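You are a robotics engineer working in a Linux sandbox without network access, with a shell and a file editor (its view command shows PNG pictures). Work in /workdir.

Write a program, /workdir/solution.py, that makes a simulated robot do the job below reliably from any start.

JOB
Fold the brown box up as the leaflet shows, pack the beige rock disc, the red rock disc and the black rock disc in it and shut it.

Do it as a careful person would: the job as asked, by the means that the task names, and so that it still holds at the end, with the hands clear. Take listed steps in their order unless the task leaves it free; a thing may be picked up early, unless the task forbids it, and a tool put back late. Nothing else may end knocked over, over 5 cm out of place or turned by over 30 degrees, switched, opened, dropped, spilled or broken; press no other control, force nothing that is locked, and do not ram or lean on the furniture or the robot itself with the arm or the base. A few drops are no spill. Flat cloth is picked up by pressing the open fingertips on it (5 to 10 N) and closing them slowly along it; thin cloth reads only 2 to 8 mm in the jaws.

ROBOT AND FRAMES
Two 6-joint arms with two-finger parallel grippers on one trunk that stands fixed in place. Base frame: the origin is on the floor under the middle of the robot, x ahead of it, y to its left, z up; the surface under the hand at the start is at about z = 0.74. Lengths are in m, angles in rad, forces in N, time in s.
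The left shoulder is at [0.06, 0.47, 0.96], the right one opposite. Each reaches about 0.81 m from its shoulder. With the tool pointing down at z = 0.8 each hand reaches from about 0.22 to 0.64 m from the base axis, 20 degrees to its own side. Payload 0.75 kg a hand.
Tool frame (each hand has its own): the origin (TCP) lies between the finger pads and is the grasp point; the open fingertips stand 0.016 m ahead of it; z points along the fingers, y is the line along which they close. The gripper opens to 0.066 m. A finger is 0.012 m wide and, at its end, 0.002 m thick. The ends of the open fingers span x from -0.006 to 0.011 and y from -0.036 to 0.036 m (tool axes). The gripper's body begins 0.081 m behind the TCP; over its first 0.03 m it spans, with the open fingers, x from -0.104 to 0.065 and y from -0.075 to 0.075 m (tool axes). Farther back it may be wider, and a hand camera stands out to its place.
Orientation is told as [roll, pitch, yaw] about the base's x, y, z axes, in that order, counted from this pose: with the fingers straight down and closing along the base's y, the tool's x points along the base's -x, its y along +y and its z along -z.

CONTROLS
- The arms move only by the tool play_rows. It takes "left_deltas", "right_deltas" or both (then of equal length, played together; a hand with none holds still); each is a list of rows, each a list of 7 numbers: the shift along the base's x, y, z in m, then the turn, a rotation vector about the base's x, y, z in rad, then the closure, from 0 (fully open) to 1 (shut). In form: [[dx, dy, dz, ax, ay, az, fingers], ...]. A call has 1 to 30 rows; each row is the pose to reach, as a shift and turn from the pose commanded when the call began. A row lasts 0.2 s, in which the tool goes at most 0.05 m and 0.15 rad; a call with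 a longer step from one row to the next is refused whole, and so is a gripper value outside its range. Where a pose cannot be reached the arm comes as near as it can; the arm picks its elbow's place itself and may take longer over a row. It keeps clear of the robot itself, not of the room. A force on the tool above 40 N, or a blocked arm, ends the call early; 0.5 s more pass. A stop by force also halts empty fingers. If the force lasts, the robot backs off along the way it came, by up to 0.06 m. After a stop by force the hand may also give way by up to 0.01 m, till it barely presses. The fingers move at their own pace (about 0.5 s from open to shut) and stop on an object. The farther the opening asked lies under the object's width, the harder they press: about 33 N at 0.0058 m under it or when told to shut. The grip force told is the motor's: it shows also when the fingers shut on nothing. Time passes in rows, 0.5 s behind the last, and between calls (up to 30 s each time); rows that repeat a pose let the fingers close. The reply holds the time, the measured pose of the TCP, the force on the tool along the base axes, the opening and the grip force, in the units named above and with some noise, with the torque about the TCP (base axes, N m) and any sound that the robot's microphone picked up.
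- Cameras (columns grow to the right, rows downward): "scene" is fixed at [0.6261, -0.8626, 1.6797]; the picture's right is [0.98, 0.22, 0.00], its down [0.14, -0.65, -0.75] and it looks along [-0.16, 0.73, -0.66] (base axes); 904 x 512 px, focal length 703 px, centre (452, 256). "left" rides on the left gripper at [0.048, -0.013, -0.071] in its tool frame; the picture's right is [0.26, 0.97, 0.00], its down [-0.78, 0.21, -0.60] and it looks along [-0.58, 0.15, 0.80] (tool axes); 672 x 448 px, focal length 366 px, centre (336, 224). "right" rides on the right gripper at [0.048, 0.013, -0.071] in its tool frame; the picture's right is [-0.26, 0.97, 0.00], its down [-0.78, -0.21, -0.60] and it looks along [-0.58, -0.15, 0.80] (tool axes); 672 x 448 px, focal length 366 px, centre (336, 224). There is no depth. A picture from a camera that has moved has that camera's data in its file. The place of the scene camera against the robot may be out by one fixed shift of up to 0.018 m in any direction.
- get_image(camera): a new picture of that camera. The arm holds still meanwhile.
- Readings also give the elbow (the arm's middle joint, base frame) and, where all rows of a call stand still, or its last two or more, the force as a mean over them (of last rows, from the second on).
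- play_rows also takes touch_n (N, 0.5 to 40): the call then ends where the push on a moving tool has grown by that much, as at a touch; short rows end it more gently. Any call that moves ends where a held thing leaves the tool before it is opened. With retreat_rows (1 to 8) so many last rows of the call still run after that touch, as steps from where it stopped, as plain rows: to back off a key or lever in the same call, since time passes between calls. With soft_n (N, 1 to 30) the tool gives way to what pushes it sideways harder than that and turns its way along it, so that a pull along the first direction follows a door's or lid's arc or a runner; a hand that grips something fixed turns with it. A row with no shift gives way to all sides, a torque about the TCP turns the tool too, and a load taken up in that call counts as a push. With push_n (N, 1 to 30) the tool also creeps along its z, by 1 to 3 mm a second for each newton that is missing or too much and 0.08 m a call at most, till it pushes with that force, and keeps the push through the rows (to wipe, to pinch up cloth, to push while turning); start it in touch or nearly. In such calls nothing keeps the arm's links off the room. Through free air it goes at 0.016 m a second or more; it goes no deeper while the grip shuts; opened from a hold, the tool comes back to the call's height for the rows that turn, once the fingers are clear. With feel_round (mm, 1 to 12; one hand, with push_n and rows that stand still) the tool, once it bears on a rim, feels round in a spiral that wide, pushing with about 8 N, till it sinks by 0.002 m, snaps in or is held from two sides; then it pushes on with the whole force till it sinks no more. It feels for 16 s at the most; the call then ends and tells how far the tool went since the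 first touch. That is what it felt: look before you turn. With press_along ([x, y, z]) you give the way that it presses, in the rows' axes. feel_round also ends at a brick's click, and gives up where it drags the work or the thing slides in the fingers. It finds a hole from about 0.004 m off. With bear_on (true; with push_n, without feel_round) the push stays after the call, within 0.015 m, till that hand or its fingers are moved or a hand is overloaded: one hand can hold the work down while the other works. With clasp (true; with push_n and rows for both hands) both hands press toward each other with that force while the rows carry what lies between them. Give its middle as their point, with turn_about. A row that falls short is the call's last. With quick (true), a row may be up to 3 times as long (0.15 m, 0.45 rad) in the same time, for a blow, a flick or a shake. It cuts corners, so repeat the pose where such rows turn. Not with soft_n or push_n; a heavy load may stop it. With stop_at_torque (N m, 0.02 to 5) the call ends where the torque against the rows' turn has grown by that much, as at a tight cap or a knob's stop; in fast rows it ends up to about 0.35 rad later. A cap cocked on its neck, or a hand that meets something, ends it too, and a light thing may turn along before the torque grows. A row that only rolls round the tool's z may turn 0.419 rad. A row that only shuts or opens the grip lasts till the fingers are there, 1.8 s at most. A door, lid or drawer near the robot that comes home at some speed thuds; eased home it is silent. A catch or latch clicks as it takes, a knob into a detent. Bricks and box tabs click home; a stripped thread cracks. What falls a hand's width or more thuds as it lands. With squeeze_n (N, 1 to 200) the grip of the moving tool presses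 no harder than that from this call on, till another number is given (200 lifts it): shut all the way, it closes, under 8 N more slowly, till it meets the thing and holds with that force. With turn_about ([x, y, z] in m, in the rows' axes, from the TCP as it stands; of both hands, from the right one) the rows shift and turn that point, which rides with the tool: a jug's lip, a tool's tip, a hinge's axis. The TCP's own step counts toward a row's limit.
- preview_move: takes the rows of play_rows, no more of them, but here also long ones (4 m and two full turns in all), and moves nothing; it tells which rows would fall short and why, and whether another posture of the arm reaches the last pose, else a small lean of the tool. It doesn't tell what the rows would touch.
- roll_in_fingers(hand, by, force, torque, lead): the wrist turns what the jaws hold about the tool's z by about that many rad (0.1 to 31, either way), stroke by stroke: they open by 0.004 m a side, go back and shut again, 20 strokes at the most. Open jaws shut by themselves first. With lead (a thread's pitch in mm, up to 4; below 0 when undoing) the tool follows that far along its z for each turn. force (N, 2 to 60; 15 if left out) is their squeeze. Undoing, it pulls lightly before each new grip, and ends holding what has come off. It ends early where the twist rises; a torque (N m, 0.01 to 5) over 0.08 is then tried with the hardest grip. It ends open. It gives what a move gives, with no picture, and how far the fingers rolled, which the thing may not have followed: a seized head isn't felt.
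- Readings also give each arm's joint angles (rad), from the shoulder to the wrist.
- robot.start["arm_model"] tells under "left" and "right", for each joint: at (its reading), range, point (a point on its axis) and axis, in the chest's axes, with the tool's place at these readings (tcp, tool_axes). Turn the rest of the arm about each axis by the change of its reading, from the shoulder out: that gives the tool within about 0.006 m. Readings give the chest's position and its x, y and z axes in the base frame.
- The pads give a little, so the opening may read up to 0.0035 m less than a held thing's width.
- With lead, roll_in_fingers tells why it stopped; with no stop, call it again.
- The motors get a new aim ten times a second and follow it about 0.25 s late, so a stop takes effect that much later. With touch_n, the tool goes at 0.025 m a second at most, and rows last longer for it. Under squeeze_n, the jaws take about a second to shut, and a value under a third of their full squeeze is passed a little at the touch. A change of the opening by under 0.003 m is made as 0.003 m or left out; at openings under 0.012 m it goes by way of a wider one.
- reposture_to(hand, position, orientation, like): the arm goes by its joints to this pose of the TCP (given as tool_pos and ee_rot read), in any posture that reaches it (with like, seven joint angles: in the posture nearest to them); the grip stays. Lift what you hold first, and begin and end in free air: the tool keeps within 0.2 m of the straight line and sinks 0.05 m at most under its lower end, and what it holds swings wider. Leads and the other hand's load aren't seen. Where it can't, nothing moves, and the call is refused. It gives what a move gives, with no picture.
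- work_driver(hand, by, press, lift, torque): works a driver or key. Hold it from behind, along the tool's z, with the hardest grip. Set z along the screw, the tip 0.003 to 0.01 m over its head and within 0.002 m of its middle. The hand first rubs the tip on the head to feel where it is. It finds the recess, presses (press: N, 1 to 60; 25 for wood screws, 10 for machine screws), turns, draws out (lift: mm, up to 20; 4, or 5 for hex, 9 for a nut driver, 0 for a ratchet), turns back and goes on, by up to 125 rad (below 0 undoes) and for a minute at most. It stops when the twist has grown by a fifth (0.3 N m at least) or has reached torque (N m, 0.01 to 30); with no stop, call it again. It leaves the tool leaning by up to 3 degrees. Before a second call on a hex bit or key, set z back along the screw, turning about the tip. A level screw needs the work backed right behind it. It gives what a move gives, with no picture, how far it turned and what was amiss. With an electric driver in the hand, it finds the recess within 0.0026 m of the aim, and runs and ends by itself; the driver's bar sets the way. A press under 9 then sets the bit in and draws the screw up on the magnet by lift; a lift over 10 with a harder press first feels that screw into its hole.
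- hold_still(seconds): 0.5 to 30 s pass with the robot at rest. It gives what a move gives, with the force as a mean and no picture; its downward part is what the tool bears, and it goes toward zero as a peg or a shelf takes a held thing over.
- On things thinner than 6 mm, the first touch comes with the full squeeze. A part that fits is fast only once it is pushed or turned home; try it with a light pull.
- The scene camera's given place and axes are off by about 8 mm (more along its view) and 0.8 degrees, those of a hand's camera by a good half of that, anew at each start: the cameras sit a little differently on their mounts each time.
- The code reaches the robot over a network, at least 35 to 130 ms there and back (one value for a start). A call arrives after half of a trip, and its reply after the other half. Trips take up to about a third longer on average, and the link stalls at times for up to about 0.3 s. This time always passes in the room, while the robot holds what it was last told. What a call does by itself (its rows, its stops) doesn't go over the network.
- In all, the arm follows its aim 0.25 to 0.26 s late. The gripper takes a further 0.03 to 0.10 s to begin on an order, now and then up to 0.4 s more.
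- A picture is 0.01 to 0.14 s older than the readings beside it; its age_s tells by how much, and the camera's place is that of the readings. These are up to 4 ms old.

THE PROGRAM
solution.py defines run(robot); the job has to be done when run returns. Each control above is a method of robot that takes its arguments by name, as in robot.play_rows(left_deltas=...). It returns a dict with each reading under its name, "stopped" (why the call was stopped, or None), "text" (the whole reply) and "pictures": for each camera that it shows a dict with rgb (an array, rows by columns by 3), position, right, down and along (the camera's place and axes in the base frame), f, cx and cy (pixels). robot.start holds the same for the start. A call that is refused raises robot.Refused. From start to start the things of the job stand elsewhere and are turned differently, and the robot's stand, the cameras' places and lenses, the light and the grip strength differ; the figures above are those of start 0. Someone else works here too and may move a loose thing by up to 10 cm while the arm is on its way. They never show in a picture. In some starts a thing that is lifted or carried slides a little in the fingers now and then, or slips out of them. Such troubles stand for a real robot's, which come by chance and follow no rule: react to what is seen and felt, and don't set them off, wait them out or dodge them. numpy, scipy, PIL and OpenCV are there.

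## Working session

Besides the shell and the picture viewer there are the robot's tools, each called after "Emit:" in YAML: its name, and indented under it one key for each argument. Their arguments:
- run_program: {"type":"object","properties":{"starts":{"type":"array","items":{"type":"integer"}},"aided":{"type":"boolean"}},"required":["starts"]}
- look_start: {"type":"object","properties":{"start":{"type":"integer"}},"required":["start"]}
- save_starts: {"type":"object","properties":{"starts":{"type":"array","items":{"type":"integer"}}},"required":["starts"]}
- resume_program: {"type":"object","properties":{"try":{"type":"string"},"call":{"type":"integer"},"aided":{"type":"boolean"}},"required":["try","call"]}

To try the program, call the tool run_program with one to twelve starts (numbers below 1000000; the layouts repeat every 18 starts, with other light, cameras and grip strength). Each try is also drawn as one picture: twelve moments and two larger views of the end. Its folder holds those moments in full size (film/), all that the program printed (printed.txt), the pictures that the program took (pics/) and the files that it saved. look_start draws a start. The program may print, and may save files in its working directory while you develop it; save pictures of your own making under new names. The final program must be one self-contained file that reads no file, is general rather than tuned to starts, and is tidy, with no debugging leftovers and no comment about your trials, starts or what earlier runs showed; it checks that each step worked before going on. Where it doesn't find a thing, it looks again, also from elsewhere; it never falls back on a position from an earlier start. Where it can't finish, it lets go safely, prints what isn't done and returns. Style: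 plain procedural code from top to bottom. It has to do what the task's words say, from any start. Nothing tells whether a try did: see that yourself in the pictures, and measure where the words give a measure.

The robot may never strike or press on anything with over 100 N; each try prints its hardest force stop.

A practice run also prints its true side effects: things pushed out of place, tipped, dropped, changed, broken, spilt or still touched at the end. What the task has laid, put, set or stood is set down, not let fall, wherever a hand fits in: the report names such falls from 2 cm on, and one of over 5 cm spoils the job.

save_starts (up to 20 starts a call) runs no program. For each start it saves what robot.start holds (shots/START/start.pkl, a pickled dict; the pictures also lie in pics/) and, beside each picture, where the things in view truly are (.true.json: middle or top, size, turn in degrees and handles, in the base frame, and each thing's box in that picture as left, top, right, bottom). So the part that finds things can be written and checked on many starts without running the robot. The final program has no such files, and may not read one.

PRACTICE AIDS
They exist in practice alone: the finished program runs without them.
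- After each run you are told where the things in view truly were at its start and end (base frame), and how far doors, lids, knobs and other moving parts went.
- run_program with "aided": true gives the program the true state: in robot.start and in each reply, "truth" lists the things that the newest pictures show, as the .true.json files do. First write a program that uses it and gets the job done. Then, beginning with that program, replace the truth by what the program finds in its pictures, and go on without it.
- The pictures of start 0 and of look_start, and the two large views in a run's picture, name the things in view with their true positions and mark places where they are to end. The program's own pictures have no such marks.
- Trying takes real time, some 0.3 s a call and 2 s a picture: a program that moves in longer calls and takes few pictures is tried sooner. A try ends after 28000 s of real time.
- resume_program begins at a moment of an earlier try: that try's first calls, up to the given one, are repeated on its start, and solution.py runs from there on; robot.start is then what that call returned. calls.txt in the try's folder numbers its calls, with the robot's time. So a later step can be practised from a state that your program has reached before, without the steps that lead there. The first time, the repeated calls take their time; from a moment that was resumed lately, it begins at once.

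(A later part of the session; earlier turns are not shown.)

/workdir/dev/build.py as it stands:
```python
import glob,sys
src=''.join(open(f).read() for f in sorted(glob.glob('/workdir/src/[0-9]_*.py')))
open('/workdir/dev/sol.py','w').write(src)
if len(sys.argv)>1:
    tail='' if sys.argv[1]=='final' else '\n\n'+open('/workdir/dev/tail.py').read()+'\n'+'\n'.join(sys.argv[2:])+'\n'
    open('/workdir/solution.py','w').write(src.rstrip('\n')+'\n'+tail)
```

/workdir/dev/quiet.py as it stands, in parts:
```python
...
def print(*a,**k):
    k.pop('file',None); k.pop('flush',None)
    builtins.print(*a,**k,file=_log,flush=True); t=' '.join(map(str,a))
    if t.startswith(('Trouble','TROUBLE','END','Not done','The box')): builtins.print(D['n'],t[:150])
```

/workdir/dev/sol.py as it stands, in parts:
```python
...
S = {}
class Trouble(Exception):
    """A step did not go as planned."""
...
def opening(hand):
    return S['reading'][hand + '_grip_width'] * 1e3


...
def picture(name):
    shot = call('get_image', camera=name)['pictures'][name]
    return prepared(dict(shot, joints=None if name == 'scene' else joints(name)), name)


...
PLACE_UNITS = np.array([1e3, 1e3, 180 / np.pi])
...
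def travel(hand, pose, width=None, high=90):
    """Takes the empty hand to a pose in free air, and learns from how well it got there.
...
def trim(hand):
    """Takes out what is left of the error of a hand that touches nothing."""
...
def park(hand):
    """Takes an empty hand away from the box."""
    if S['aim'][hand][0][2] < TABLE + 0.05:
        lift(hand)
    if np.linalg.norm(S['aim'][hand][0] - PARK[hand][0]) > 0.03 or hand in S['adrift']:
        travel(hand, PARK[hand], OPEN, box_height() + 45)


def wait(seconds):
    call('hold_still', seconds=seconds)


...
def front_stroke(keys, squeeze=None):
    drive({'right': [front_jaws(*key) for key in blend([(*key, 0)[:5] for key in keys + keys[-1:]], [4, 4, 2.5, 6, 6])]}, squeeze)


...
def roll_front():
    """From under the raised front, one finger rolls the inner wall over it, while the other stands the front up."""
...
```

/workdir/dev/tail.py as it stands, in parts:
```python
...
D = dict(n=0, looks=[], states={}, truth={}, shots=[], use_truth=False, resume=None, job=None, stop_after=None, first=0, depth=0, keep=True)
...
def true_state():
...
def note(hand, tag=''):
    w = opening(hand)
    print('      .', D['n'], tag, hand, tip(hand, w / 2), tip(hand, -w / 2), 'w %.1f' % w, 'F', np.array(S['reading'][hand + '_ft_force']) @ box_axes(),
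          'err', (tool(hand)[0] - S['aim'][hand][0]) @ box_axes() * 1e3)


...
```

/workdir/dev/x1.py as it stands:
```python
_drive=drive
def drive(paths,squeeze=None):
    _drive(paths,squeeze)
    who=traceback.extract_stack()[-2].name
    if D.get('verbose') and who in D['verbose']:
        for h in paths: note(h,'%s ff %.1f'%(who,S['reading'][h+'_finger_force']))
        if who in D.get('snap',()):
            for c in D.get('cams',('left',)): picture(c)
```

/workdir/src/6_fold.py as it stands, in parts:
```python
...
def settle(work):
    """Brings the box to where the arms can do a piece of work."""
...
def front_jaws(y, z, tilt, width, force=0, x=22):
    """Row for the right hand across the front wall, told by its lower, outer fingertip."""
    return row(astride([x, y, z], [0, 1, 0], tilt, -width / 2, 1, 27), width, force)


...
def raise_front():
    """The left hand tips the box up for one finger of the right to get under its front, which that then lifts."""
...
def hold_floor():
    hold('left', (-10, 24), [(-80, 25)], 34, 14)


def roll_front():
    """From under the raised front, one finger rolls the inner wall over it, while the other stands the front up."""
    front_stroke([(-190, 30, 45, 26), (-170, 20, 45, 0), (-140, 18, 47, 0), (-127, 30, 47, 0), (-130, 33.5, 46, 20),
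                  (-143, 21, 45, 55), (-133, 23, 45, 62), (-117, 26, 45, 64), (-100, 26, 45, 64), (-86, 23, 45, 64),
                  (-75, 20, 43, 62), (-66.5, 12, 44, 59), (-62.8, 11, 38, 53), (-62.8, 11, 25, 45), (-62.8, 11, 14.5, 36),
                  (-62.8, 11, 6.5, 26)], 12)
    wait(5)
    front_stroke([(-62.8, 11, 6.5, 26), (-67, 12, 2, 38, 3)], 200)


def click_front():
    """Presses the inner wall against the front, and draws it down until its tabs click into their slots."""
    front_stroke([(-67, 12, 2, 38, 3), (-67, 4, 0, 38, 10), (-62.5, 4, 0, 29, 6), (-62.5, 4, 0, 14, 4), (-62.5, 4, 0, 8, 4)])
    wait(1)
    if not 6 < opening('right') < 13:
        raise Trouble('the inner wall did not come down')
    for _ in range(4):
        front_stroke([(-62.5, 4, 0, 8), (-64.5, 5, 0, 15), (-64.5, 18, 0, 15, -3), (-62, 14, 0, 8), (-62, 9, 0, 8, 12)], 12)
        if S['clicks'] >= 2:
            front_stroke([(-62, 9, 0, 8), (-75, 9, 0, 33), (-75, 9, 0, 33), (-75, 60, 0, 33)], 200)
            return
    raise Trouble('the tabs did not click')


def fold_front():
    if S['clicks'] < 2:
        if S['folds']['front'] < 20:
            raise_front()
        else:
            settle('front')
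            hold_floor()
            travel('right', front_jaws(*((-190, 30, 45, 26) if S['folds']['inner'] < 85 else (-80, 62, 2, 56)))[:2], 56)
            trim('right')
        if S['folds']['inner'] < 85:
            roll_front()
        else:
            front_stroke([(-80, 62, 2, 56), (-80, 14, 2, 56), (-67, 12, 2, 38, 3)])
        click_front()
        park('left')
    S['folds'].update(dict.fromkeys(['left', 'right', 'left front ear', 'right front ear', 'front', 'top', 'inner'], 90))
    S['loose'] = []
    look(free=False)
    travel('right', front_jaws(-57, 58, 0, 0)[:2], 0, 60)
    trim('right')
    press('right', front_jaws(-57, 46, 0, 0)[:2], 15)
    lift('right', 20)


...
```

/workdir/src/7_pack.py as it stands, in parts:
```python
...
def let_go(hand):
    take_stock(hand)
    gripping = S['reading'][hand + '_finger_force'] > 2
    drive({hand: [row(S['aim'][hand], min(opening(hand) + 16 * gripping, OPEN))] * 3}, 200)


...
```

Emit:
resume_program:
  try: "120_start118"
  call: 259
  aided: true

```text
start 118: the program ran to its end; ended at 571 s after 31 calls; force stops 0; side effects: disc box is still touched; picture: runs/122_start118/film.png
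truly, at the start (base frame, m): brown box middle [0.32, 0.101, 0.741], turned -53.0 degrees; rock disc middle [0.485, -0.111, 0.753], turned -156.0 degrees; brown box inside top [0.321, 0.102, 0.743], turned -53.0 degrees; rock disc middle [0.535, -0.174, 0.753], turned -141.0 degrees; rock disc middle [0.585, -0.236, 0.753], turned -126.0 degrees; brown box back wall middle [0.386, 0.151, 0.741], turned to -0.0 degrees (shut 90.0, open 0.0); disc tray middle [0.535, -0.174, 0.744], turned -141.0 degrees; brown box front wall middle [0.253, 0.051, 0.741], turned to -0.0 degrees (shut 90.0, open 0.0); brown box left side middle [0.249, 0.196, 0.741], turned to 0.0 degrees (shut 90.0, open 0.0); brown box left back ear middle [0.315, 0.245, 0.741], turned to 0.0 degrees (shut 90.0, open 0.0); brown box wall top middle [0.233, 0.037, 0.741], turned to -0.0 degrees (shut 90.0, open 0.0); brown box right side middle [0.391, 0.007, 0.741], turned to 0.0 degrees (shut 90.0, open 0.0); brown box right front ear middle [0.322, -0.044, 0.741], turned to -0.0 degrees (shut 90.0, open 0.0); brown box lid middle [0.448, 0.198, 0.741], turned to -0.0 degrees (shut 90.0, open 0.0); brown box right back ear middle [0.456, 0.057, 0.741], turned to 0.0 degrees (shut 90.0, open 0.0); brown box left front ear middle [0.18, 0.145, 0.741], turned to -0.0 degrees (shut 90.0, open 0.0)
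truly, at the end (base frame, m): brown box middle [0.329, 0.064, 0.741], turned -26.0 degrees; rock disc middle [0.485, -0.111, 0.753], turned -156.0 degrees; brown box inside top [0.329, 0.066, 0.743], turned -26.0 degrees; rock disc middle [0.535, -0.174, 0.753], turned -141.0 degrees; rock disc middle [0.585, -0.236, 0.753], turned -126.0 degrees; brown box wall top middle [0.303, 0.011, 0.786], turned to 70.2 degrees (shut 90.0, open 0.0); brown box back wall middle [0.366, 0.139, 0.741], turned to 0.0 degrees (shut 90.0, open 0.0); brown box left back ear middle [0.291, 0.15, 0.762], turned to 84.8 degrees (shut 90.0, open 0.0); brown box inner wall middle [0.305, 0.015, 0.766], turned to 106.3 degrees (shut 90.0, open 0.0); brown box front wall middle [0.301, 0.009, 0.763], turned to 89.5 degrees (shut 90.0, open 0.0); brown box left side middle [0.243, 0.106, 0.763], turned to 91.7 degrees (shut 90.0, open 0.0); brown box right back ear middle [0.42, 0.087, 0.762], turned to 84.1 degrees (shut 90.0, open 0.0); brown box right side middle [0.415, 0.022, 0.763], turned to 91.7 degrees (shut 90.0, open 0.0); brown box lid middle [0.4, 0.209, 0.742], turned to 0.2 degrees (shut 90.0, open 0.0); brown box right lid wing middle [0.498, 0.163, 0.742], turned to 0.0 degrees (shut 90.0, open 0.0); brown box lid flap middle [0.433, 0.275, 0.742], turned to 0.0 degrees (shut 90.0, open 0.0)
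truly, parts that move: brown box back wall turns from 90 (shut) to 0 (open) degrees: -0 at the start, -0 to -0 on the way, 0 at the end; brown box front wall turns from 90 (shut) to 0 (open) degrees: -0 at the start, -0 to 90.6 on the way, 89.5 at the end; brown box left side turns from 90 (shut) to 0 (open) degrees: 0 at the start, 0 to 92.1 on the way, 91.7 at the end; brown box left back ear turns from 90 (shut) to 0 (open) degrees: 0 at the start, 0 to 84.8 on the way, 84.8 at the end; brown box wall top turns from 90 (shut) to 0 (open) degrees: -0 at the start, -0 to 98.4 on the way, 70.2 at the end; brown box right side turns from 90 (shut) to 0 (open) degrees: 0 at the start, 0 to 91.8 on the way, 91.7 at the end; brown box right front ear turns from 90 (shut) to 0 (open) degrees: -0 at the start, -0 to 90.2 on the way, 89.6 at the end; brown box lid turns from 90 (shut) to 0 (open) degrees: -0 at the start, -0 to 0.3 on the way, 0.2 at the end
      . 261 down right [ 20.5 -50.8   4.2] [ 20.5 -61.2   4.1] w 10.4 F [0.7 5.5 0.3] err [-1.5  2.4  0.1]
          {'front': 89.7, 'top': 69.9, 'inner': 107.6} [2.8 3.1 0.4]
      . 264 off right [ 19.6 -41.3  58. ] [ 19.6 -74.1  58.1] w 32.8 F [ 1.4  4.3 -3.2] err [-2.3  0.8 -4. ]
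          {'front': 89.6, 'top': 70.0, 'inner': 107.4} [3.  2.9 0.3]
      . 270 over right [ 21.6 -57.8  59.1] [ 21.6 -57.8  59.1] w 0.0 F [-0.2 -2.1 -2.3] err [-0.4 -0.7  1.1]
          {'front': 89.6, 'top': 70.0, 'inner': 107.1} [3.  2.7 0.2]
      . 273 press 8 right [ 23.2 -56.7  48. ] [ 23.2 -56.7  48. ] w 0.0 F [-1.  -5.  15.3] err [1.1 0.3 2.1]
          {'front': 89.6, 'top': 70.2, 'inner': 106.8} [3.  2.7 0.2]
      . 276 press 12 right [ 22.8 -56.6  48.2] [ 22.8 -56.6  48.2] w 0.0 F [-0.7  0.2 20.3] err [0.8 0.4 2.2]
          {'front': 89.6, 'top': 70.3, 'inner': 106.6} [3.  2.7 0.2]
      . 279 press 16 right [ 23.1 -56.1  48.5] [ 23.1 -56.1  48.5] w 0.0 F [-0.4 -1.  24. ] err [1.  0.7 2.5]
          {'front': 89.6, 'top': 70.4, 'inner': 106.5} [3.  2.7 0.2]
      . 282 press 20 right [ 23.2 -56.6  47.8] [ 23.2 -56.6  47.8] w 0.0 F [ 1.2  3.2 30.3] err [1.1 0.3 1.9]
          {'front': 89.5, 'top': 70.5, 'inner': 106.3} [3.  2.7 0.2]
      . 285 press 24 right [ 23.3 -57.5  47.3] [ 23.3 -57.5  47.3] w 0.0 F [-2.1 -4.8 30.7] err [ 1.2 -0.5  1.3]
          {'front': 89.5, 'top': 70.4, 'inner': 106.2} [3.  2.7 0.2]
      . 288 end right [ 23.  -57.1  64.8] [ 23.  -57.1  64.8] w 0.0 F [ 1.   5.2 -3.2] err [ 1.   0.  -1.2]
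          {'front': 89.5, 'top': 70.2, 'inner': 106.3} [3.  2.7 0.2]
END calls 290 t 571.1
```

```bash
cd /workdir; cat > dev/x4a.py <<'EOF'
D['resume']=('120_start118',259)
def show(tag):
    note('right',tag+' ff %.1f'%S['reading']['right_finger_force']); D['truth']={}; picture('scene'); p,f=true_state(); a=[f.get(k,0) for k in ('front','top','inner')]; print('         ',a,'%.1f'%sum(a))
def job():
    front_stroke([(-67, 12, 2, 38, 3), (-67, 4, 0, 38, 10), (-62.5, 4, 0, 29, 6), (-62.5, 4, 0, 14, 4), (-62.5, 4, 0, 8, 4)])
    wait(1); show('down')
    front_stroke([(-62.5, 4, 0, 8, 4), (-61, 5, 0, 5),(-61, 5, 0, 5)]); wait(1); show('hard 5')
    front_stroke([(-61, 5, 0, 5), (-60, 5, 0, 2),(-60, 5, 0, 2)]); wait(1); show('hard 2')
    front_stroke([(-62.5, 4, 0, 8), (-64.5, 5, 0, 15), (-64.5, 18, 0, 15, -3), (-62, 14, 0, 8), (-62, 9, 0, 8, 12)], 12); show('draw')
D['job']=job
EOF
python3 dev/build.py dev "$(cat dev/x1.py dev/x4a.py)"
```

```text
(no output)
```

Emit:
resume_program:
  try: "120_start118"
  call: 259
  aided: true

```text
start 118: the program ran to its end; ended at 558 s after 11 calls; force stops 0; side effects: disc box is still touched; disc box front is still touched; disc box inner is still touched; picture: runs/123_start118/film.png
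truly, at the start (base frame, m): brown box middle [0.32, 0.101, 0.741], turned -53.0 degrees; rock disc middle [0.485, -0.111, 0.753], turned -156.0 degrees; brown box inside top [0.321, 0.102, 0.743], turned -53.0 degrees; rock disc middle [0.535, -0.174, 0.753], turned -141.0 degrees; rock disc middle [0.585, -0.236, 0.753], turned -126.0 degrees; brown box back wall middle [0.386, 0.151, 0.741], turned to -0.0 degrees (shut 90.0, open 0.0); disc tray middle [0.535, -0.174, 0.744], turned -141.0 degrees; brown box front wall middle [0.253, 0.051, 0.741], turned to -0.0 degrees (shut 90.0, open 0.0); brown box left side middle [0.249, 0.196, 0.741], turned to 0.0 degrees (shut 90.0, open 0.0); brown box left back ear middle [0.315, 0.245, 0.741], turned to 0.0 degrees (shut 90.0, open 0.0); brown box wall top middle [0.233, 0.037, 0.741], turned to -0.0 degrees (shut 90.0, open 0.0); brown box right side middle [0.391, 0.007, 0.741], turned to 0.0 degrees (shut 90.0, open 0.0); brown box right front ear middle [0.322, -0.044, 0.741], turned to -0.0 degrees (shut 90.0, open 0.0); brown box lid middle [0.448, 0.198, 0.741], turned to -0.0 degrees (shut 90.0, open 0.0); brown box right back ear middle [0.456, 0.057, 0.741], turned to 0.0 degrees (shut 90.0, open 0.0); brown box left front ear middle [0.18, 0.145, 0.741], turned to -0.0 degrees (shut 90.0, open 0.0)
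truly, at the end (base frame, m): brown box middle [0.328, 0.064, 0.741], turned -26.0 degrees; rock disc middle [0.485, -0.111, 0.753], turned -156.0 degrees; brown box inside top [0.329, 0.065, 0.743], turned -26.0 degrees; rock disc middle [0.535, -0.174, 0.753], turned -141.0 degrees; rock disc middle [0.585, -0.236, 0.753], turned -126.0 degrees; brown box front wall middle [0.301, 0.008, 0.763], turned to 89.6 degrees (shut 90.0, open 0.0); brown box inner wall middle [0.304, 0.014, 0.764], turned to 99.3 degrees (shut 90.0, open 0.0); brown box wall top middle [0.303, 0.011, 0.785], turned to 81.2 degrees (shut 90.0, open 0.0); brown box back wall middle [0.365, 0.138, 0.742], turned to 0.0 degrees (shut 90.0, open 0.0); brown box left back ear middle [0.291, 0.15, 0.762], turned to 84.8 degrees (shut 90.0, open 0.0); brown box left side middle [0.242, 0.106, 0.763], turned to 91.7 degrees (shut 90.0, open 0.0); brown box right side middle [0.414, 0.021, 0.763], turned to 91.7 degrees (shut 90.0, open 0.0); brown box right back ear middle [0.419, 0.087, 0.762], turned to 84.1 degrees (shut 90.0, open 0.0); brown box lid middle [0.4, 0.208, 0.742], turned to 0.2 degrees (shut 90.0, open 0.0); brown box right lid wing middle [0.498, 0.163, 0.742], turned to 0.0 degrees (shut 90.0, open 0.0); brown box lid flap middle [0.432, 0.274, 0.742], turned to 0.0 degrees (shut 90.0, open 0.0)
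truly, parts that move: brown box back wall turns from 90 (shut) to 0 (open) degrees: -0 at the start, -0 to 0.1 on the way, 0 at the end; brown box front wall turns from 90 (shut) to 0 (open) degrees: -0 at the start, -0 to 89.9 on the way, 89.6 at the end; brown box left side turns from 90 (shut) to 0 (open) degrees: 0 at the start, 0 to 91.8 on the way, 91.7 at the end; brown box left back ear turns from 90 (shut) to 0 (open) degrees: 0 at the start, 0 to 84.8 on the way, 84.8 at the end; brown box wall top turns from 90 (shut) to 0 (open) degrees: -0 at the start, -0 to 97.3 on the way, 81.2 at the end; brown box right side turns from 90 (shut) to 0 (open) degrees: 0 at the start, 0 to 91.8 on the way, 91.7 at the end; brown box right front ear turns from 90 (shut) to 0 (open) degrees: -0 at the start, -0 to -0 on the way, -0 at the end; brown box lid turns from 90 (shut) to 0 (open) degrees: -0 at the start, -0 to 0.2 on the way, 0.2 at the end
      . 261 down ff 13.3 right [ 20.5 -52.7   3.8] [ 20.5 -61.4   3.8] w 8.7 F [-0.9  0.4 -0.8] err [-1.5  1.2 -0.2]
          [89.9, 71.6, 108.5] 270.0
      . 264 hard 5 ff 18.3 right [ 20.7 -52.7   4. ] [ 20.7 -61.1   4. ] w 8.4 F [ 0.  -1.1 -7.1] err [-1.4  1.4 -1. ]
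          [89.9, 71.9, 108.3] 270.1
      . 267 hard 2 ff 18.6 right [ 20.8 -53.2   3.7] [ 20.7 -61.6   3.6] w 8.4 F [ 1.7  6.  -5.6] err [-1.3  1.4 -1.3]
          [89.9, 72.0, 108.2] 270.1
      >> 269 play_rows None ['heard: click, click']
      . 269 draw ff 4.4 right [ 20.5 -52.6   3.6] [ 20.5 -61.9   3.6] w 9.3 F [ 0.1  3.2 14.7] err [-1.5  0.7 -5.4]
          [89.6, 81.2, 99.3] 270.1
END calls 270 t 558.0
```

```bash
cd /workdir; cat > dev/x4a.py <<'EOF'
D['resume']=('120_start118',297)
def show(tag):
    note('right',tag+' ff %.1f'%S['reading']['right_finger_force']); D['truth']={}; picture('scene'); picture('right'); p,f=true_state(); a=[f.get(k,0) for k in ('front','top','inner')]; print('         ',a,'%.1f'%sum(a),None if p is None else (p-S['place'])*PLACE_UNITS)
def job():
    _fs=front_stroke
    def fs(keys,squeeze=None):
        for part in [keys[k:k+3] for k in range(0,len(keys)-1,2)]:
            _fs(part,squeeze); show(str(part[-1]))
    globals()['front_stroke']=fs
    show('start'); roll_front()
D['job']=job
EOF
python3 dev/build.py dev "$(cat dev/x1.py dev/x4a.py)"
```

```text
(no output)
```

Emit:
resume_program:
  try: "120_start118"
  call: 297
  aided: true

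```text
start 118: the program ran to its end; ended at 681 s after 30 calls; force stops 0; side effects: disc box is still touched; disc box front is still touched; disc box inner is still touched; picture: runs/124_start118/film.png
truly, at the start (base frame, m): brown box middle [0.32, 0.101, 0.741], turned -53.0 degrees; rock disc middle [0.485, -0.111, 0.753], turned -156.0 degrees; brown box inside top [0.321, 0.102, 0.743], turned -53.0 degrees; rock disc middle [0.535, -0.174, 0.753], turned -141.0 degrees; rock disc middle [0.585, -0.236, 0.753], turned -126.0 degrees; brown box back wall middle [0.386, 0.151, 0.741], turned to -0.0 degrees (shut 90.0, open 0.0); disc tray middle [0.535, -0.174, 0.744], turned -141.0 degrees; brown box front wall middle [0.253, 0.051, 0.741], turned to -0.0 degrees (shut 90.0, open 0.0); brown box left side middle [0.249, 0.196, 0.741], turned to 0.0 degrees (shut 90.0, open 0.0); brown box left back ear middle [0.315, 0.245, 0.741], turned to 0.0 degrees (shut 90.0, open 0.0); brown box wall top middle [0.233, 0.037, 0.741], turned to -0.0 degrees (shut 90.0, open 0.0); brown box right side middle [0.391, 0.007, 0.741], turned to 0.0 degrees (shut 90.0, open 0.0); brown box right front ear middle [0.322, -0.044, 0.741], turned to -0.0 degrees (shut 90.0, open 0.0); brown box lid middle [0.448, 0.198, 0.741], turned to -0.0 degrees (shut 90.0, open 0.0); brown box right back ear middle [0.456, 0.057, 0.741], turned to 0.0 degrees (shut 90.0, open 0.0); brown box left front ear middle [0.18, 0.145, 0.741], turned to -0.0 degrees (shut 90.0, open 0.0)
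truly, at the end (base frame, m): brown box middle [0.326, 0.059, 0.741], turned -27.0 degrees; rock disc middle [0.485, -0.111, 0.753], turned -156.0 degrees; brown box inside top [0.327, 0.06, 0.743], turned -27.0 degrees; rock disc middle [0.535, -0.174, 0.753], turned -141.0 degrees; rock disc middle [0.585, -0.236, 0.753], turned -126.0 degrees; brown box right front ear middle [0.362, -0.024, 0.762], turned to 89.0 degrees (shut 90.0, open 0.0); brown box front wall middle [0.296, -0.003, 0.762], turned to 70.8 degrees (shut 90.0, open 0.0); brown box inner wall middle [0.303, 0.012, 0.79], turned to 64.8 degrees (shut 90.0, open 0.0); brown box wall top middle [0.293, -0.008, 0.785], turned to 39.8 degrees (shut 90.0, open 0.0); brown box back wall middle [0.363, 0.133, 0.741], turned to 0.0 degrees (shut 90.0, open 0.0); brown box left back ear middle [0.289, 0.145, 0.762], turned to 84.7 degrees (shut 90.0, open 0.0); brown box right side middle [0.412, 0.016, 0.763], turned to 91.6 degrees (shut 90.0, open 0.0); brown box right back ear middle [0.417, 0.081, 0.762], turned to 84.0 degrees (shut 90.0, open 0.0); brown box left side middle [0.24, 0.102, 0.763], turned to 91.2 degrees (shut 90.0, open 0.0); brown box lid middle [0.398, 0.203, 0.742], turned to 0.1 degrees (shut 90.0, open 0.0); brown box right lid wing middle [0.496, 0.157, 0.742], turned to 0.0 degrees (shut 90.0, open 0.0)
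truly, parts that move: brown box back wall turns from 90 (shut) to 0 (open) degrees: -0 at the start, -0.2 to 1.1 on the way, 0 at the end; brown box front wall turns from 90 (shut) to 0 (open) degrees: -0 at the start, -0 to 89.8 on the way, 70.8 at the end; brown box left side turns from 90 (shut) to 0 (open) degrees: 0 at the start, 0 to 92.1 on the way, 91.2 at the end; brown box left back ear turns from 90 (shut) to 0 (open) degrees: 0 at the start, 0 to 84.8 on the way, 84.7 at the end; brown box wall top turns from 90 (shut) to 0 (open) degrees: -0 at the start, -0 to 97.3 on the way, 39.8 at the end; brown box right side turns from 90 (shut) to 0 (open) degrees: 0 at the start, 0 to 91.8 on the way, 91.6 at the end; brown box right front ear turns from 90 (shut) to 0 (open) degrees: -0 at the start, -0 to 89.1 on the way, 89 at the end; brown box lid turns from 90 (shut) to 0 (open) degrees: -0 at the start, -0 to 0.8 on the way, 0.1 at the end
      . 297 start ff 0.1 right [  21.9 -161.1   57.9] [  21.7 -200.8   18.4] w 56.0 F [-0.4 -0.9  1.1] err [-0.1 -0.1 -1.1]
          [51.3, 55.9, 64.3] 171.5 [2.7 3.3 0.2]
299 t=648 roll_front()
      . 300 (-140, 18, 47, 0) ff 0.1 right [  22.8 -140.5   18.5] [  22.8 -140.5   18.5] w 0.0 F [-0.7 -2.6  3.1] err [ 0.8 -0.5  0.5]
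          [51.3, 55.9, 64.3] 171.5 [2.7 3.3 0.2]
      . 303 (-130, 33.5, 46, 20) ff 0.1 right [  22.1 -115.2   51.1] [  22.2 -129.3   36.4] w 20.3 F [ 0.2  0.1 -4.7] err [0.2 0.8 3. ]
          [51.3, 55.9, 64.3] 171.5 [2.7 3.3 0.2]
      . 306 (-133, 23, 45, 62) ff 0.0 right [ 21.4 -89.5  67.5] [  21.5 -134.1   23.2] w 62.9 F [-1.9 -2.4  1.3] err [-0.6 -0.7  0.5]
          [51.3, 55.8, 64.3] 171.4 [2.7 3.3 0.2]
      . 309 (-100, 26, 45, 64) ff 0.0 right [ 23.5 -55.6  72.2] [  23.8 -100.1   27.8] w 62.9 F [-0.8 -4.1  2.7] err [ 1.7 -0.4  1.4]
          [51.3, 55.8, 64.3] 171.4 [2.7 3.3 0.2]
      . 312 (-75, 20, 43, 62) ff 0.6 right [ 22.8 -30.6  63. ] [ 22.9 -76.9  20. ] w 63.2 F [-1.2 -5.8  1.7] err [ 0.8 -1.4  0.4]
          [54.5, 55.8, 64.2] 174.5 [2.7 3.3 0.2]
      . 315 (-62.8, 11, 38, 53) ff 1.0 right [ 23.6 -23.5  42.1] [ 23.5 -65.7   9.9] w 53.1 F [-2.7 -9.8  3.2] err [ 1.5 -2.6 -1.2]
          [65.5, 55.8, 64.2] 185.5 [2.7 3.3 0.2]
      . 318 (-62.8, 11, 14.5, 36) ff 10.9 right [ 22.9 -28.9  19.9] [ 23.7 -66.7   9.9] w 39.1 F [-1.3 -7.   0. ] err [ 1.2 -2.3 -0.5]
          [67.9, 42.2, 81.5] 191.6 [2.7 3.3 0.2]
      . 321 (-62.8, 11, 6.5, 26) ff 11.7 right [ 22.1 -31.2  14.1] [ 22.9 -69.2   9.2] w 38.3 F [-1.5 -5.   0.2] err [ 0.4 -0.3 -0.7]
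          [70.0, 33.1, 91.2] 194.3 [2.7 3.3 0.2]
      . 325 (-67, 12, 2, 38, 3) ff 6.8 right [ 23.4 -32.1  10.5] [ 23.7 -72.1   9.6] w 40.0 F [-2.2 -9.8  5. ] err [ 1.4 -3.8 -2.5]
          [70.8, 39.8, 64.8] 175.4 [2.7 3.3 0.2]
END calls 327 t 680.5
```

```bash
cd /workdir; python3 - <<'EOF'
import cv2,glob,numpy as np
fs=sorted(glob.glob('runs/124_start118/pics/*right.png')); ss=sorted(glob.glob('runs/124_start118/pics/*scene.png'))
r=[cv2.resize(cv2.imread(f),(420,280),interpolation=cv2.INTER_AREA) for f in fs[-5:-1]]
s=[cv2.resize(cv2.imread(f)[130:290,170:410],(420,280),interpolation=cv2.INTER_CUBIC) for f in ss[-5:-1]]
cv2.imwrite('v.png',np.vstack([np.hstack(r),np.hstack(s)]))
EOF
```

```text
(no output)
```

View /workdir/v.png

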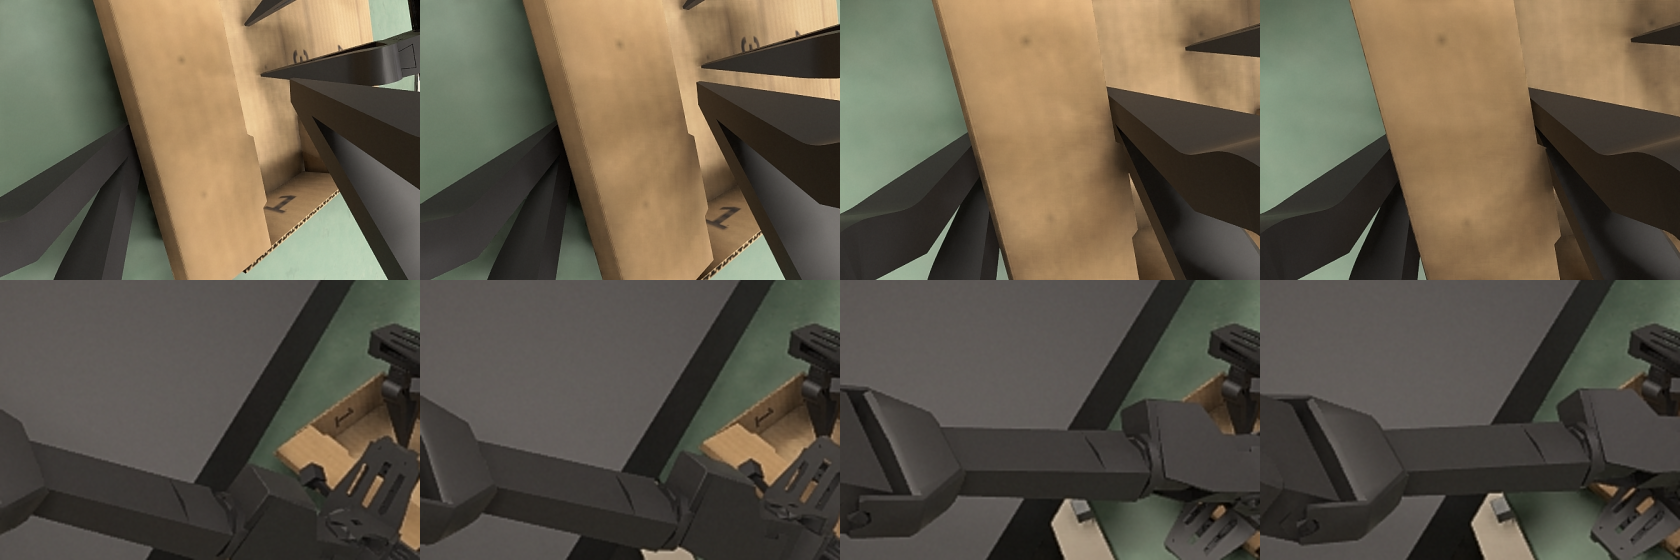

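```bash
cd /workdir; python3 - <<'EOF'
p='src/6_fold.py'; s=open(p).read()
a=s.index('def roll_front():'); b=s.index("    S['folds'].update(dict.fromkeys(['left', 'right', 'left front ear'")
s=s[:a]+'''def roll_front():
    """One finger rolls the inner wall over the raised front, while the other stands the front up."""
    front_stroke(front_way() + [(-62.8, 11, 6.5, 26)], 12)
    wait(5)
    front_stroke([(-62.8, 11, 6.5, 26), (-67, 12, 2, 38, 3)], 200)


def click_front():
    """Squeezes the inner wall's foot against the front, and draws it down until its tabs click into their slots."""
    front_stroke([(-67, 12, 2, 38, 3), (-67, 4, 0, 38, 10), (-62.5, 4, 0, 29, 6), (-62.5, 4, 0, 14, 4)])
    for attempt in range(4):
        front_stroke([(-62.5, 4, 0, 14, 4), (-58, 4, 0, 0, 2)], 200)
        wait(1)
        if not 6 < opening('right') < 13:
            break
        front_stroke([(-62.5, 4, 0, 8), (-64.5, 5, 0, 15), (-64.5, 18, 0, 15, -3), (-62, 14, 0, 8),
                      (-62, 9, 0, 8, 12 + 2 * attempt)], 12 + 2 * attempt)
        if S['clicks'] >= 2:
            break
    front_stroke([(-64, 9, 0, 14), (-75, 9, 0, 33), (-75, 9, 0, 33), (-75, 60, 0, 33)], 200)
    if S['clicks'] < 2:
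        raise Trouble('the tabs did not click')


def fold_front():
    if S['clicks'] < 2:
        if S['folds']['front'] < 20:
            raise_front()
        else:
            settle('front')
            hold_floor()
            travel('right', front_jaws(*front_way()[0])[:2], 56)
            trim('right')
        roll_front()
        click_front()
        park('left')
'''+s[b:]
s=s.replace('''def roll_front():
''','''def front_way():
    """The keys that take the inner wall down: if it is still flat, if it has sprung open again, or if it stands."""
    rolled = S['folds']['top'] + S['folds']['inner']
    if rolled < 45:
        return [(-190, 30, 45, 26), (-170, 20, 45, 0), (-140, 18, 47, 0), (-127, 30, 47, 0), (-130, 33.5, 46, 20),
                (-143, 21, 45, 55), (-133, 23, 45, 62), (-117, 26, 45, 64), (-100, 26, 45, 64), (-86, 23, 45, 64),
                (-75, 20, 43, 62), (-66.5, 12, 44, 59), (-62.8, 11, 38, 53), (-62.8, 11, 25, 45), (-62.8, 11, 14.5, 36)]
    if rolled < 150:
        return [(-130, 26, 45, 64), (-84, 26, 45, 64), (-66, 26, 45, 56), (-63, 21, 40, 46), (-63, 16, 25, 38),
                (-62.8, 11, 14.5, 34)]
    return [(-80, 62, 2, 56), (-80, 14, 2, 56)]


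def roll_front():
''')
open(p,'w').write(s)
p='src/7_pack.py'; s=open(p).read()
s=s.replace("gripping = S['reading'][hand + '_finger_force'] > 2\n","gripping = S['reading'][hand + '_finger_force'] > 2 or opening(hand) < 20\n")
open(p,'w').write(s)
EOF
cat > dev/x4a.py <<'EOF'
D['resume']=('120_start118',279)
def show(tag):
    note('right',tag+' ff %.1f'%S['reading']['right_finger_force']); D['truth']={}; picture('scene'); p,f=true_state(); a=[f.get(k,0) for k in ('front','top','inner')]; print('         ',a,'%.1f'%sum(a),None if p is None else (p-S['place'])*PLACE_UNITS)
def job():
    _fs=front_stroke
    def fs(keys,squeeze=None):
        _fs(keys,squeeze); show(str(keys[-1]))
    globals()['front_stroke']=fs
    fold_front()
D['job']=job
EOF
python3 dev/build.py dev "$(cat dev/x1.py dev/x4a.py)"
```

```text
(no output)
```

Emit:
resume_program:
  try: "120_start118"
  call: 279
  aided: true

```text
start 118: the program ran to its end; ended at 643 s after 28 calls; force stops 1, the hardest at 40 N; side effects: disc box is still touched; disc box front is still touched; disc box inner is still touched; picture: runs/125_start118/film.png
truly, at the start (base frame, m): brown box middle [0.32, 0.101, 0.741], turned -53.0 degrees; rock disc middle [0.485, -0.111, 0.753], turned -156.0 degrees; brown box inside top [0.321, 0.102, 0.743], turned -53.0 degrees; rock disc middle [0.535, -0.174, 0.753], turned -141.0 degrees; rock disc middle [0.585, -0.236, 0.753], turned -126.0 degrees; brown box back wall middle [0.386, 0.151, 0.741], turned to -0.0 degrees (shut 90.0, open 0.0); disc tray middle [0.535, -0.174, 0.744], turned -141.0 degrees; brown box front wall middle [0.253, 0.051, 0.741], turned to -0.0 degrees (shut 90.0, open 0.0); brown box left side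 middle [0.249, 0.196, 0.741], turned to 0.0 degrees (shut 90.0, open 0.0); brown box left back ear middle [0.315, 0.245, 0.741], turned to 0.0 degrees (shut 90.0, open 0.0); brown box wall top middle [0.233, 0.037, 0.741], turned to -0.0 degrees (shut 90.0, open 0.0); brown box right side middle [0.391, 0.007, 0.741], turned to 0.0 degrees (shut 90.0, open 0.0); brown box right front ear middle [0.322, -0.044, 0.741], turned to -0.0 degrees (shut 90.0, open 0.0); brown box lid middle [0.448, 0.198, 0.741], turned to -0.0 degrees (shut 90.0, open 0.0); brown box right back ear middle [0.456, 0.057, 0.741], turned to 0.0 degrees (shut 90.0, open 0.0); brown box left front ear middle [0.18, 0.145, 0.741], turned to -0.0 degrees (shut 90.0, open 0.0)
truly, at the end (base frame, m): brown box middle [0.315, 0.046, 0.744], turned -33.0 degrees; rock disc middle [0.485, -0.111, 0.753], turned -156.0 degrees; brown box inside top [0.316, 0.048, 0.746], turned -33.0 degrees; rock disc middle [0.535, -0.174, 0.753], turned -141.0 degrees; rock disc middle [0.585, -0.236, 0.753], turned -126.0 degrees; brown box inner wall middle [0.291, 0.008, 0.781], turned to 93.0 degrees (shut 90.0, open 0.0); brown box front wall middle [0.281, -0.007, 0.769], turned to 82.4 degrees (shut 90.0, open 0.0); brown box right front ear middle [0.342, -0.04, 0.768], turned to 89.3 degrees (shut 90.0, open 0.0); brown box wall top middle [0.281, -0.007, 0.793], turned to 43.6 degrees (shut 90.0, open 0.0); brown box back wall middle [0.361, 0.116, 0.741], turned to 2.6 degrees (shut 90.0, open 0.0); brown box right side middle [0.396, -0.005, 0.766], turned to 91.6 degrees (shut 90.0, open 0.0); brown box left side middle [0.235, 0.099, 0.766], turned to 91.1 degrees (shut 90.0, open 0.0); brown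 box right back ear middle [0.409, 0.059, 0.762], turned to 84.0 degrees (shut 90.0, open 0.0); brown box left front ear middle [0.226, 0.036, 0.768], turned to 89.3 degrees (shut 90.0, open 0.0); brown box lid middle [0.403, 0.181, 0.742], turned to -0.0 degrees (shut 90.0, open 0.0); brown box left lid wing middle [0.315, 0.242, 0.742], turned to 1.3 degrees (shut 90.0, open 0.0)
truly, parts that move: brown box back wall turns from 90 (shut) to 0 (open) degrees: -0 at the start, -0.2 to 2.6 on the way, 2.6 at the end; brown box front wall turns from 90 (shut) to 0 (open) degrees: -0 at the start, -0 to 90.6 on the way, 82.4 at the end; brown box left side turns from 90 (shut) to 0 (open) degrees: 0 at the start, 0 to 92.1 on the way, 91.1 at the end; brown box left back ear turns from 90 (shut) to 0 (open) degrees: 0 at the start, 0 to 84.8 on the way, 84.7 at the end; brown box wall top turns from 90 (shut) to 0 (open) degrees: -0 at the start, -0 to 97.3 on the way, 43.6 at the end; brown box right side turns from 90 (shut) to 0 (open) degrees: 0 at the start, 0 to 91.8 on the way, 91.6 at the end; brown box right front ear turns from 90 (shut) to 0 (open) degrees: -0 at the start, -0 to 90 on the way, 89.3 at the end; brown box lid turns from 90 (shut) to 0 (open) degrees: -0 at the start, -0 to 0.8 on the way, -0 at the end
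280 t=583 carry([0.325, 0.06, -26.002],)
      grip left 2.0 [ 1.4 -0.8  1.6]
    287 look moved [-1.3 -5.2 -0.9] err [-2.3 -3.2 -0.2] left 91, left back ear 85, left front ear 89, inner 64(+6), top 56(-6), front 51, right back ear 84, right front ear 88, right 92 cpu 0.5
288 t=596 hold('left', (-10, 24), [(-80, 25)], 34, 14)
294 t=615 roll_front()
      >> 296 play_rows stopped in row 6 (right hand): the held thing left the tool; the commanded pose is now the measured one []
      . 297 (-62.8, 11, 6.5, 26) ff 2.0 right [ 23.2 -37.3  13.9] [ 22.9 -62.6  11.2] w 25.5 F [-1.5 -8.6  4.3] err [ 1.1 -0.1  0.1]
          [87.2, 74.6, 80.3] 242.1 [3.3 2.2 0.2]
      . 300 (-67, 12, 2, 38, 3) ff 0.5 right [ 23.1 -29.1   7.9] [ 22.9 -67.4   6.6] w 38.3 F [-0.9 -6.5  2.8] err [ 0.9 -0.3 -5.4]
          [84.4, 66.5, 73.7] 224.6 [3.3 2.2 0.2]
301 t=632 click_front()
      . 302 (-62.5, 4, 0, 14, 4) ff 23.0 right [ 22.  -35.5   3.3] [ 22.1 -64.5   2.7] w 29.0 F [ 2.6 14.8 -1. ] err [-0.   5.2 -0.9]
          [85.6, 44.2, 101.8] 231.6 [ 2.3  0.8 -0.4]
      . 304 (-58, 4, 0, 0, 2) ff 24.5 right [ 20.9 -37.7   4.2] [ 20.9 -65.    3.5] w 27.3 F [ 2.  15.8 -3.3] err [-1.2  6.3 -0.1]
          [86.1, 41.2, 106.4] 233.7 [ 1.7  0.  -0.8]
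      >> 307 play_rows stopped in row 20 (right hand): the force on the tool passed its limit at 40 N (the readings are from after the stop); the commanded pose is now the measured one []
TROUBLE stopped in row 20 (right hand): the force on the tool passed its limit at 40 N (the readings are from after the stop); the commanded pose is now the measured one
END calls 307 t 643.5
```

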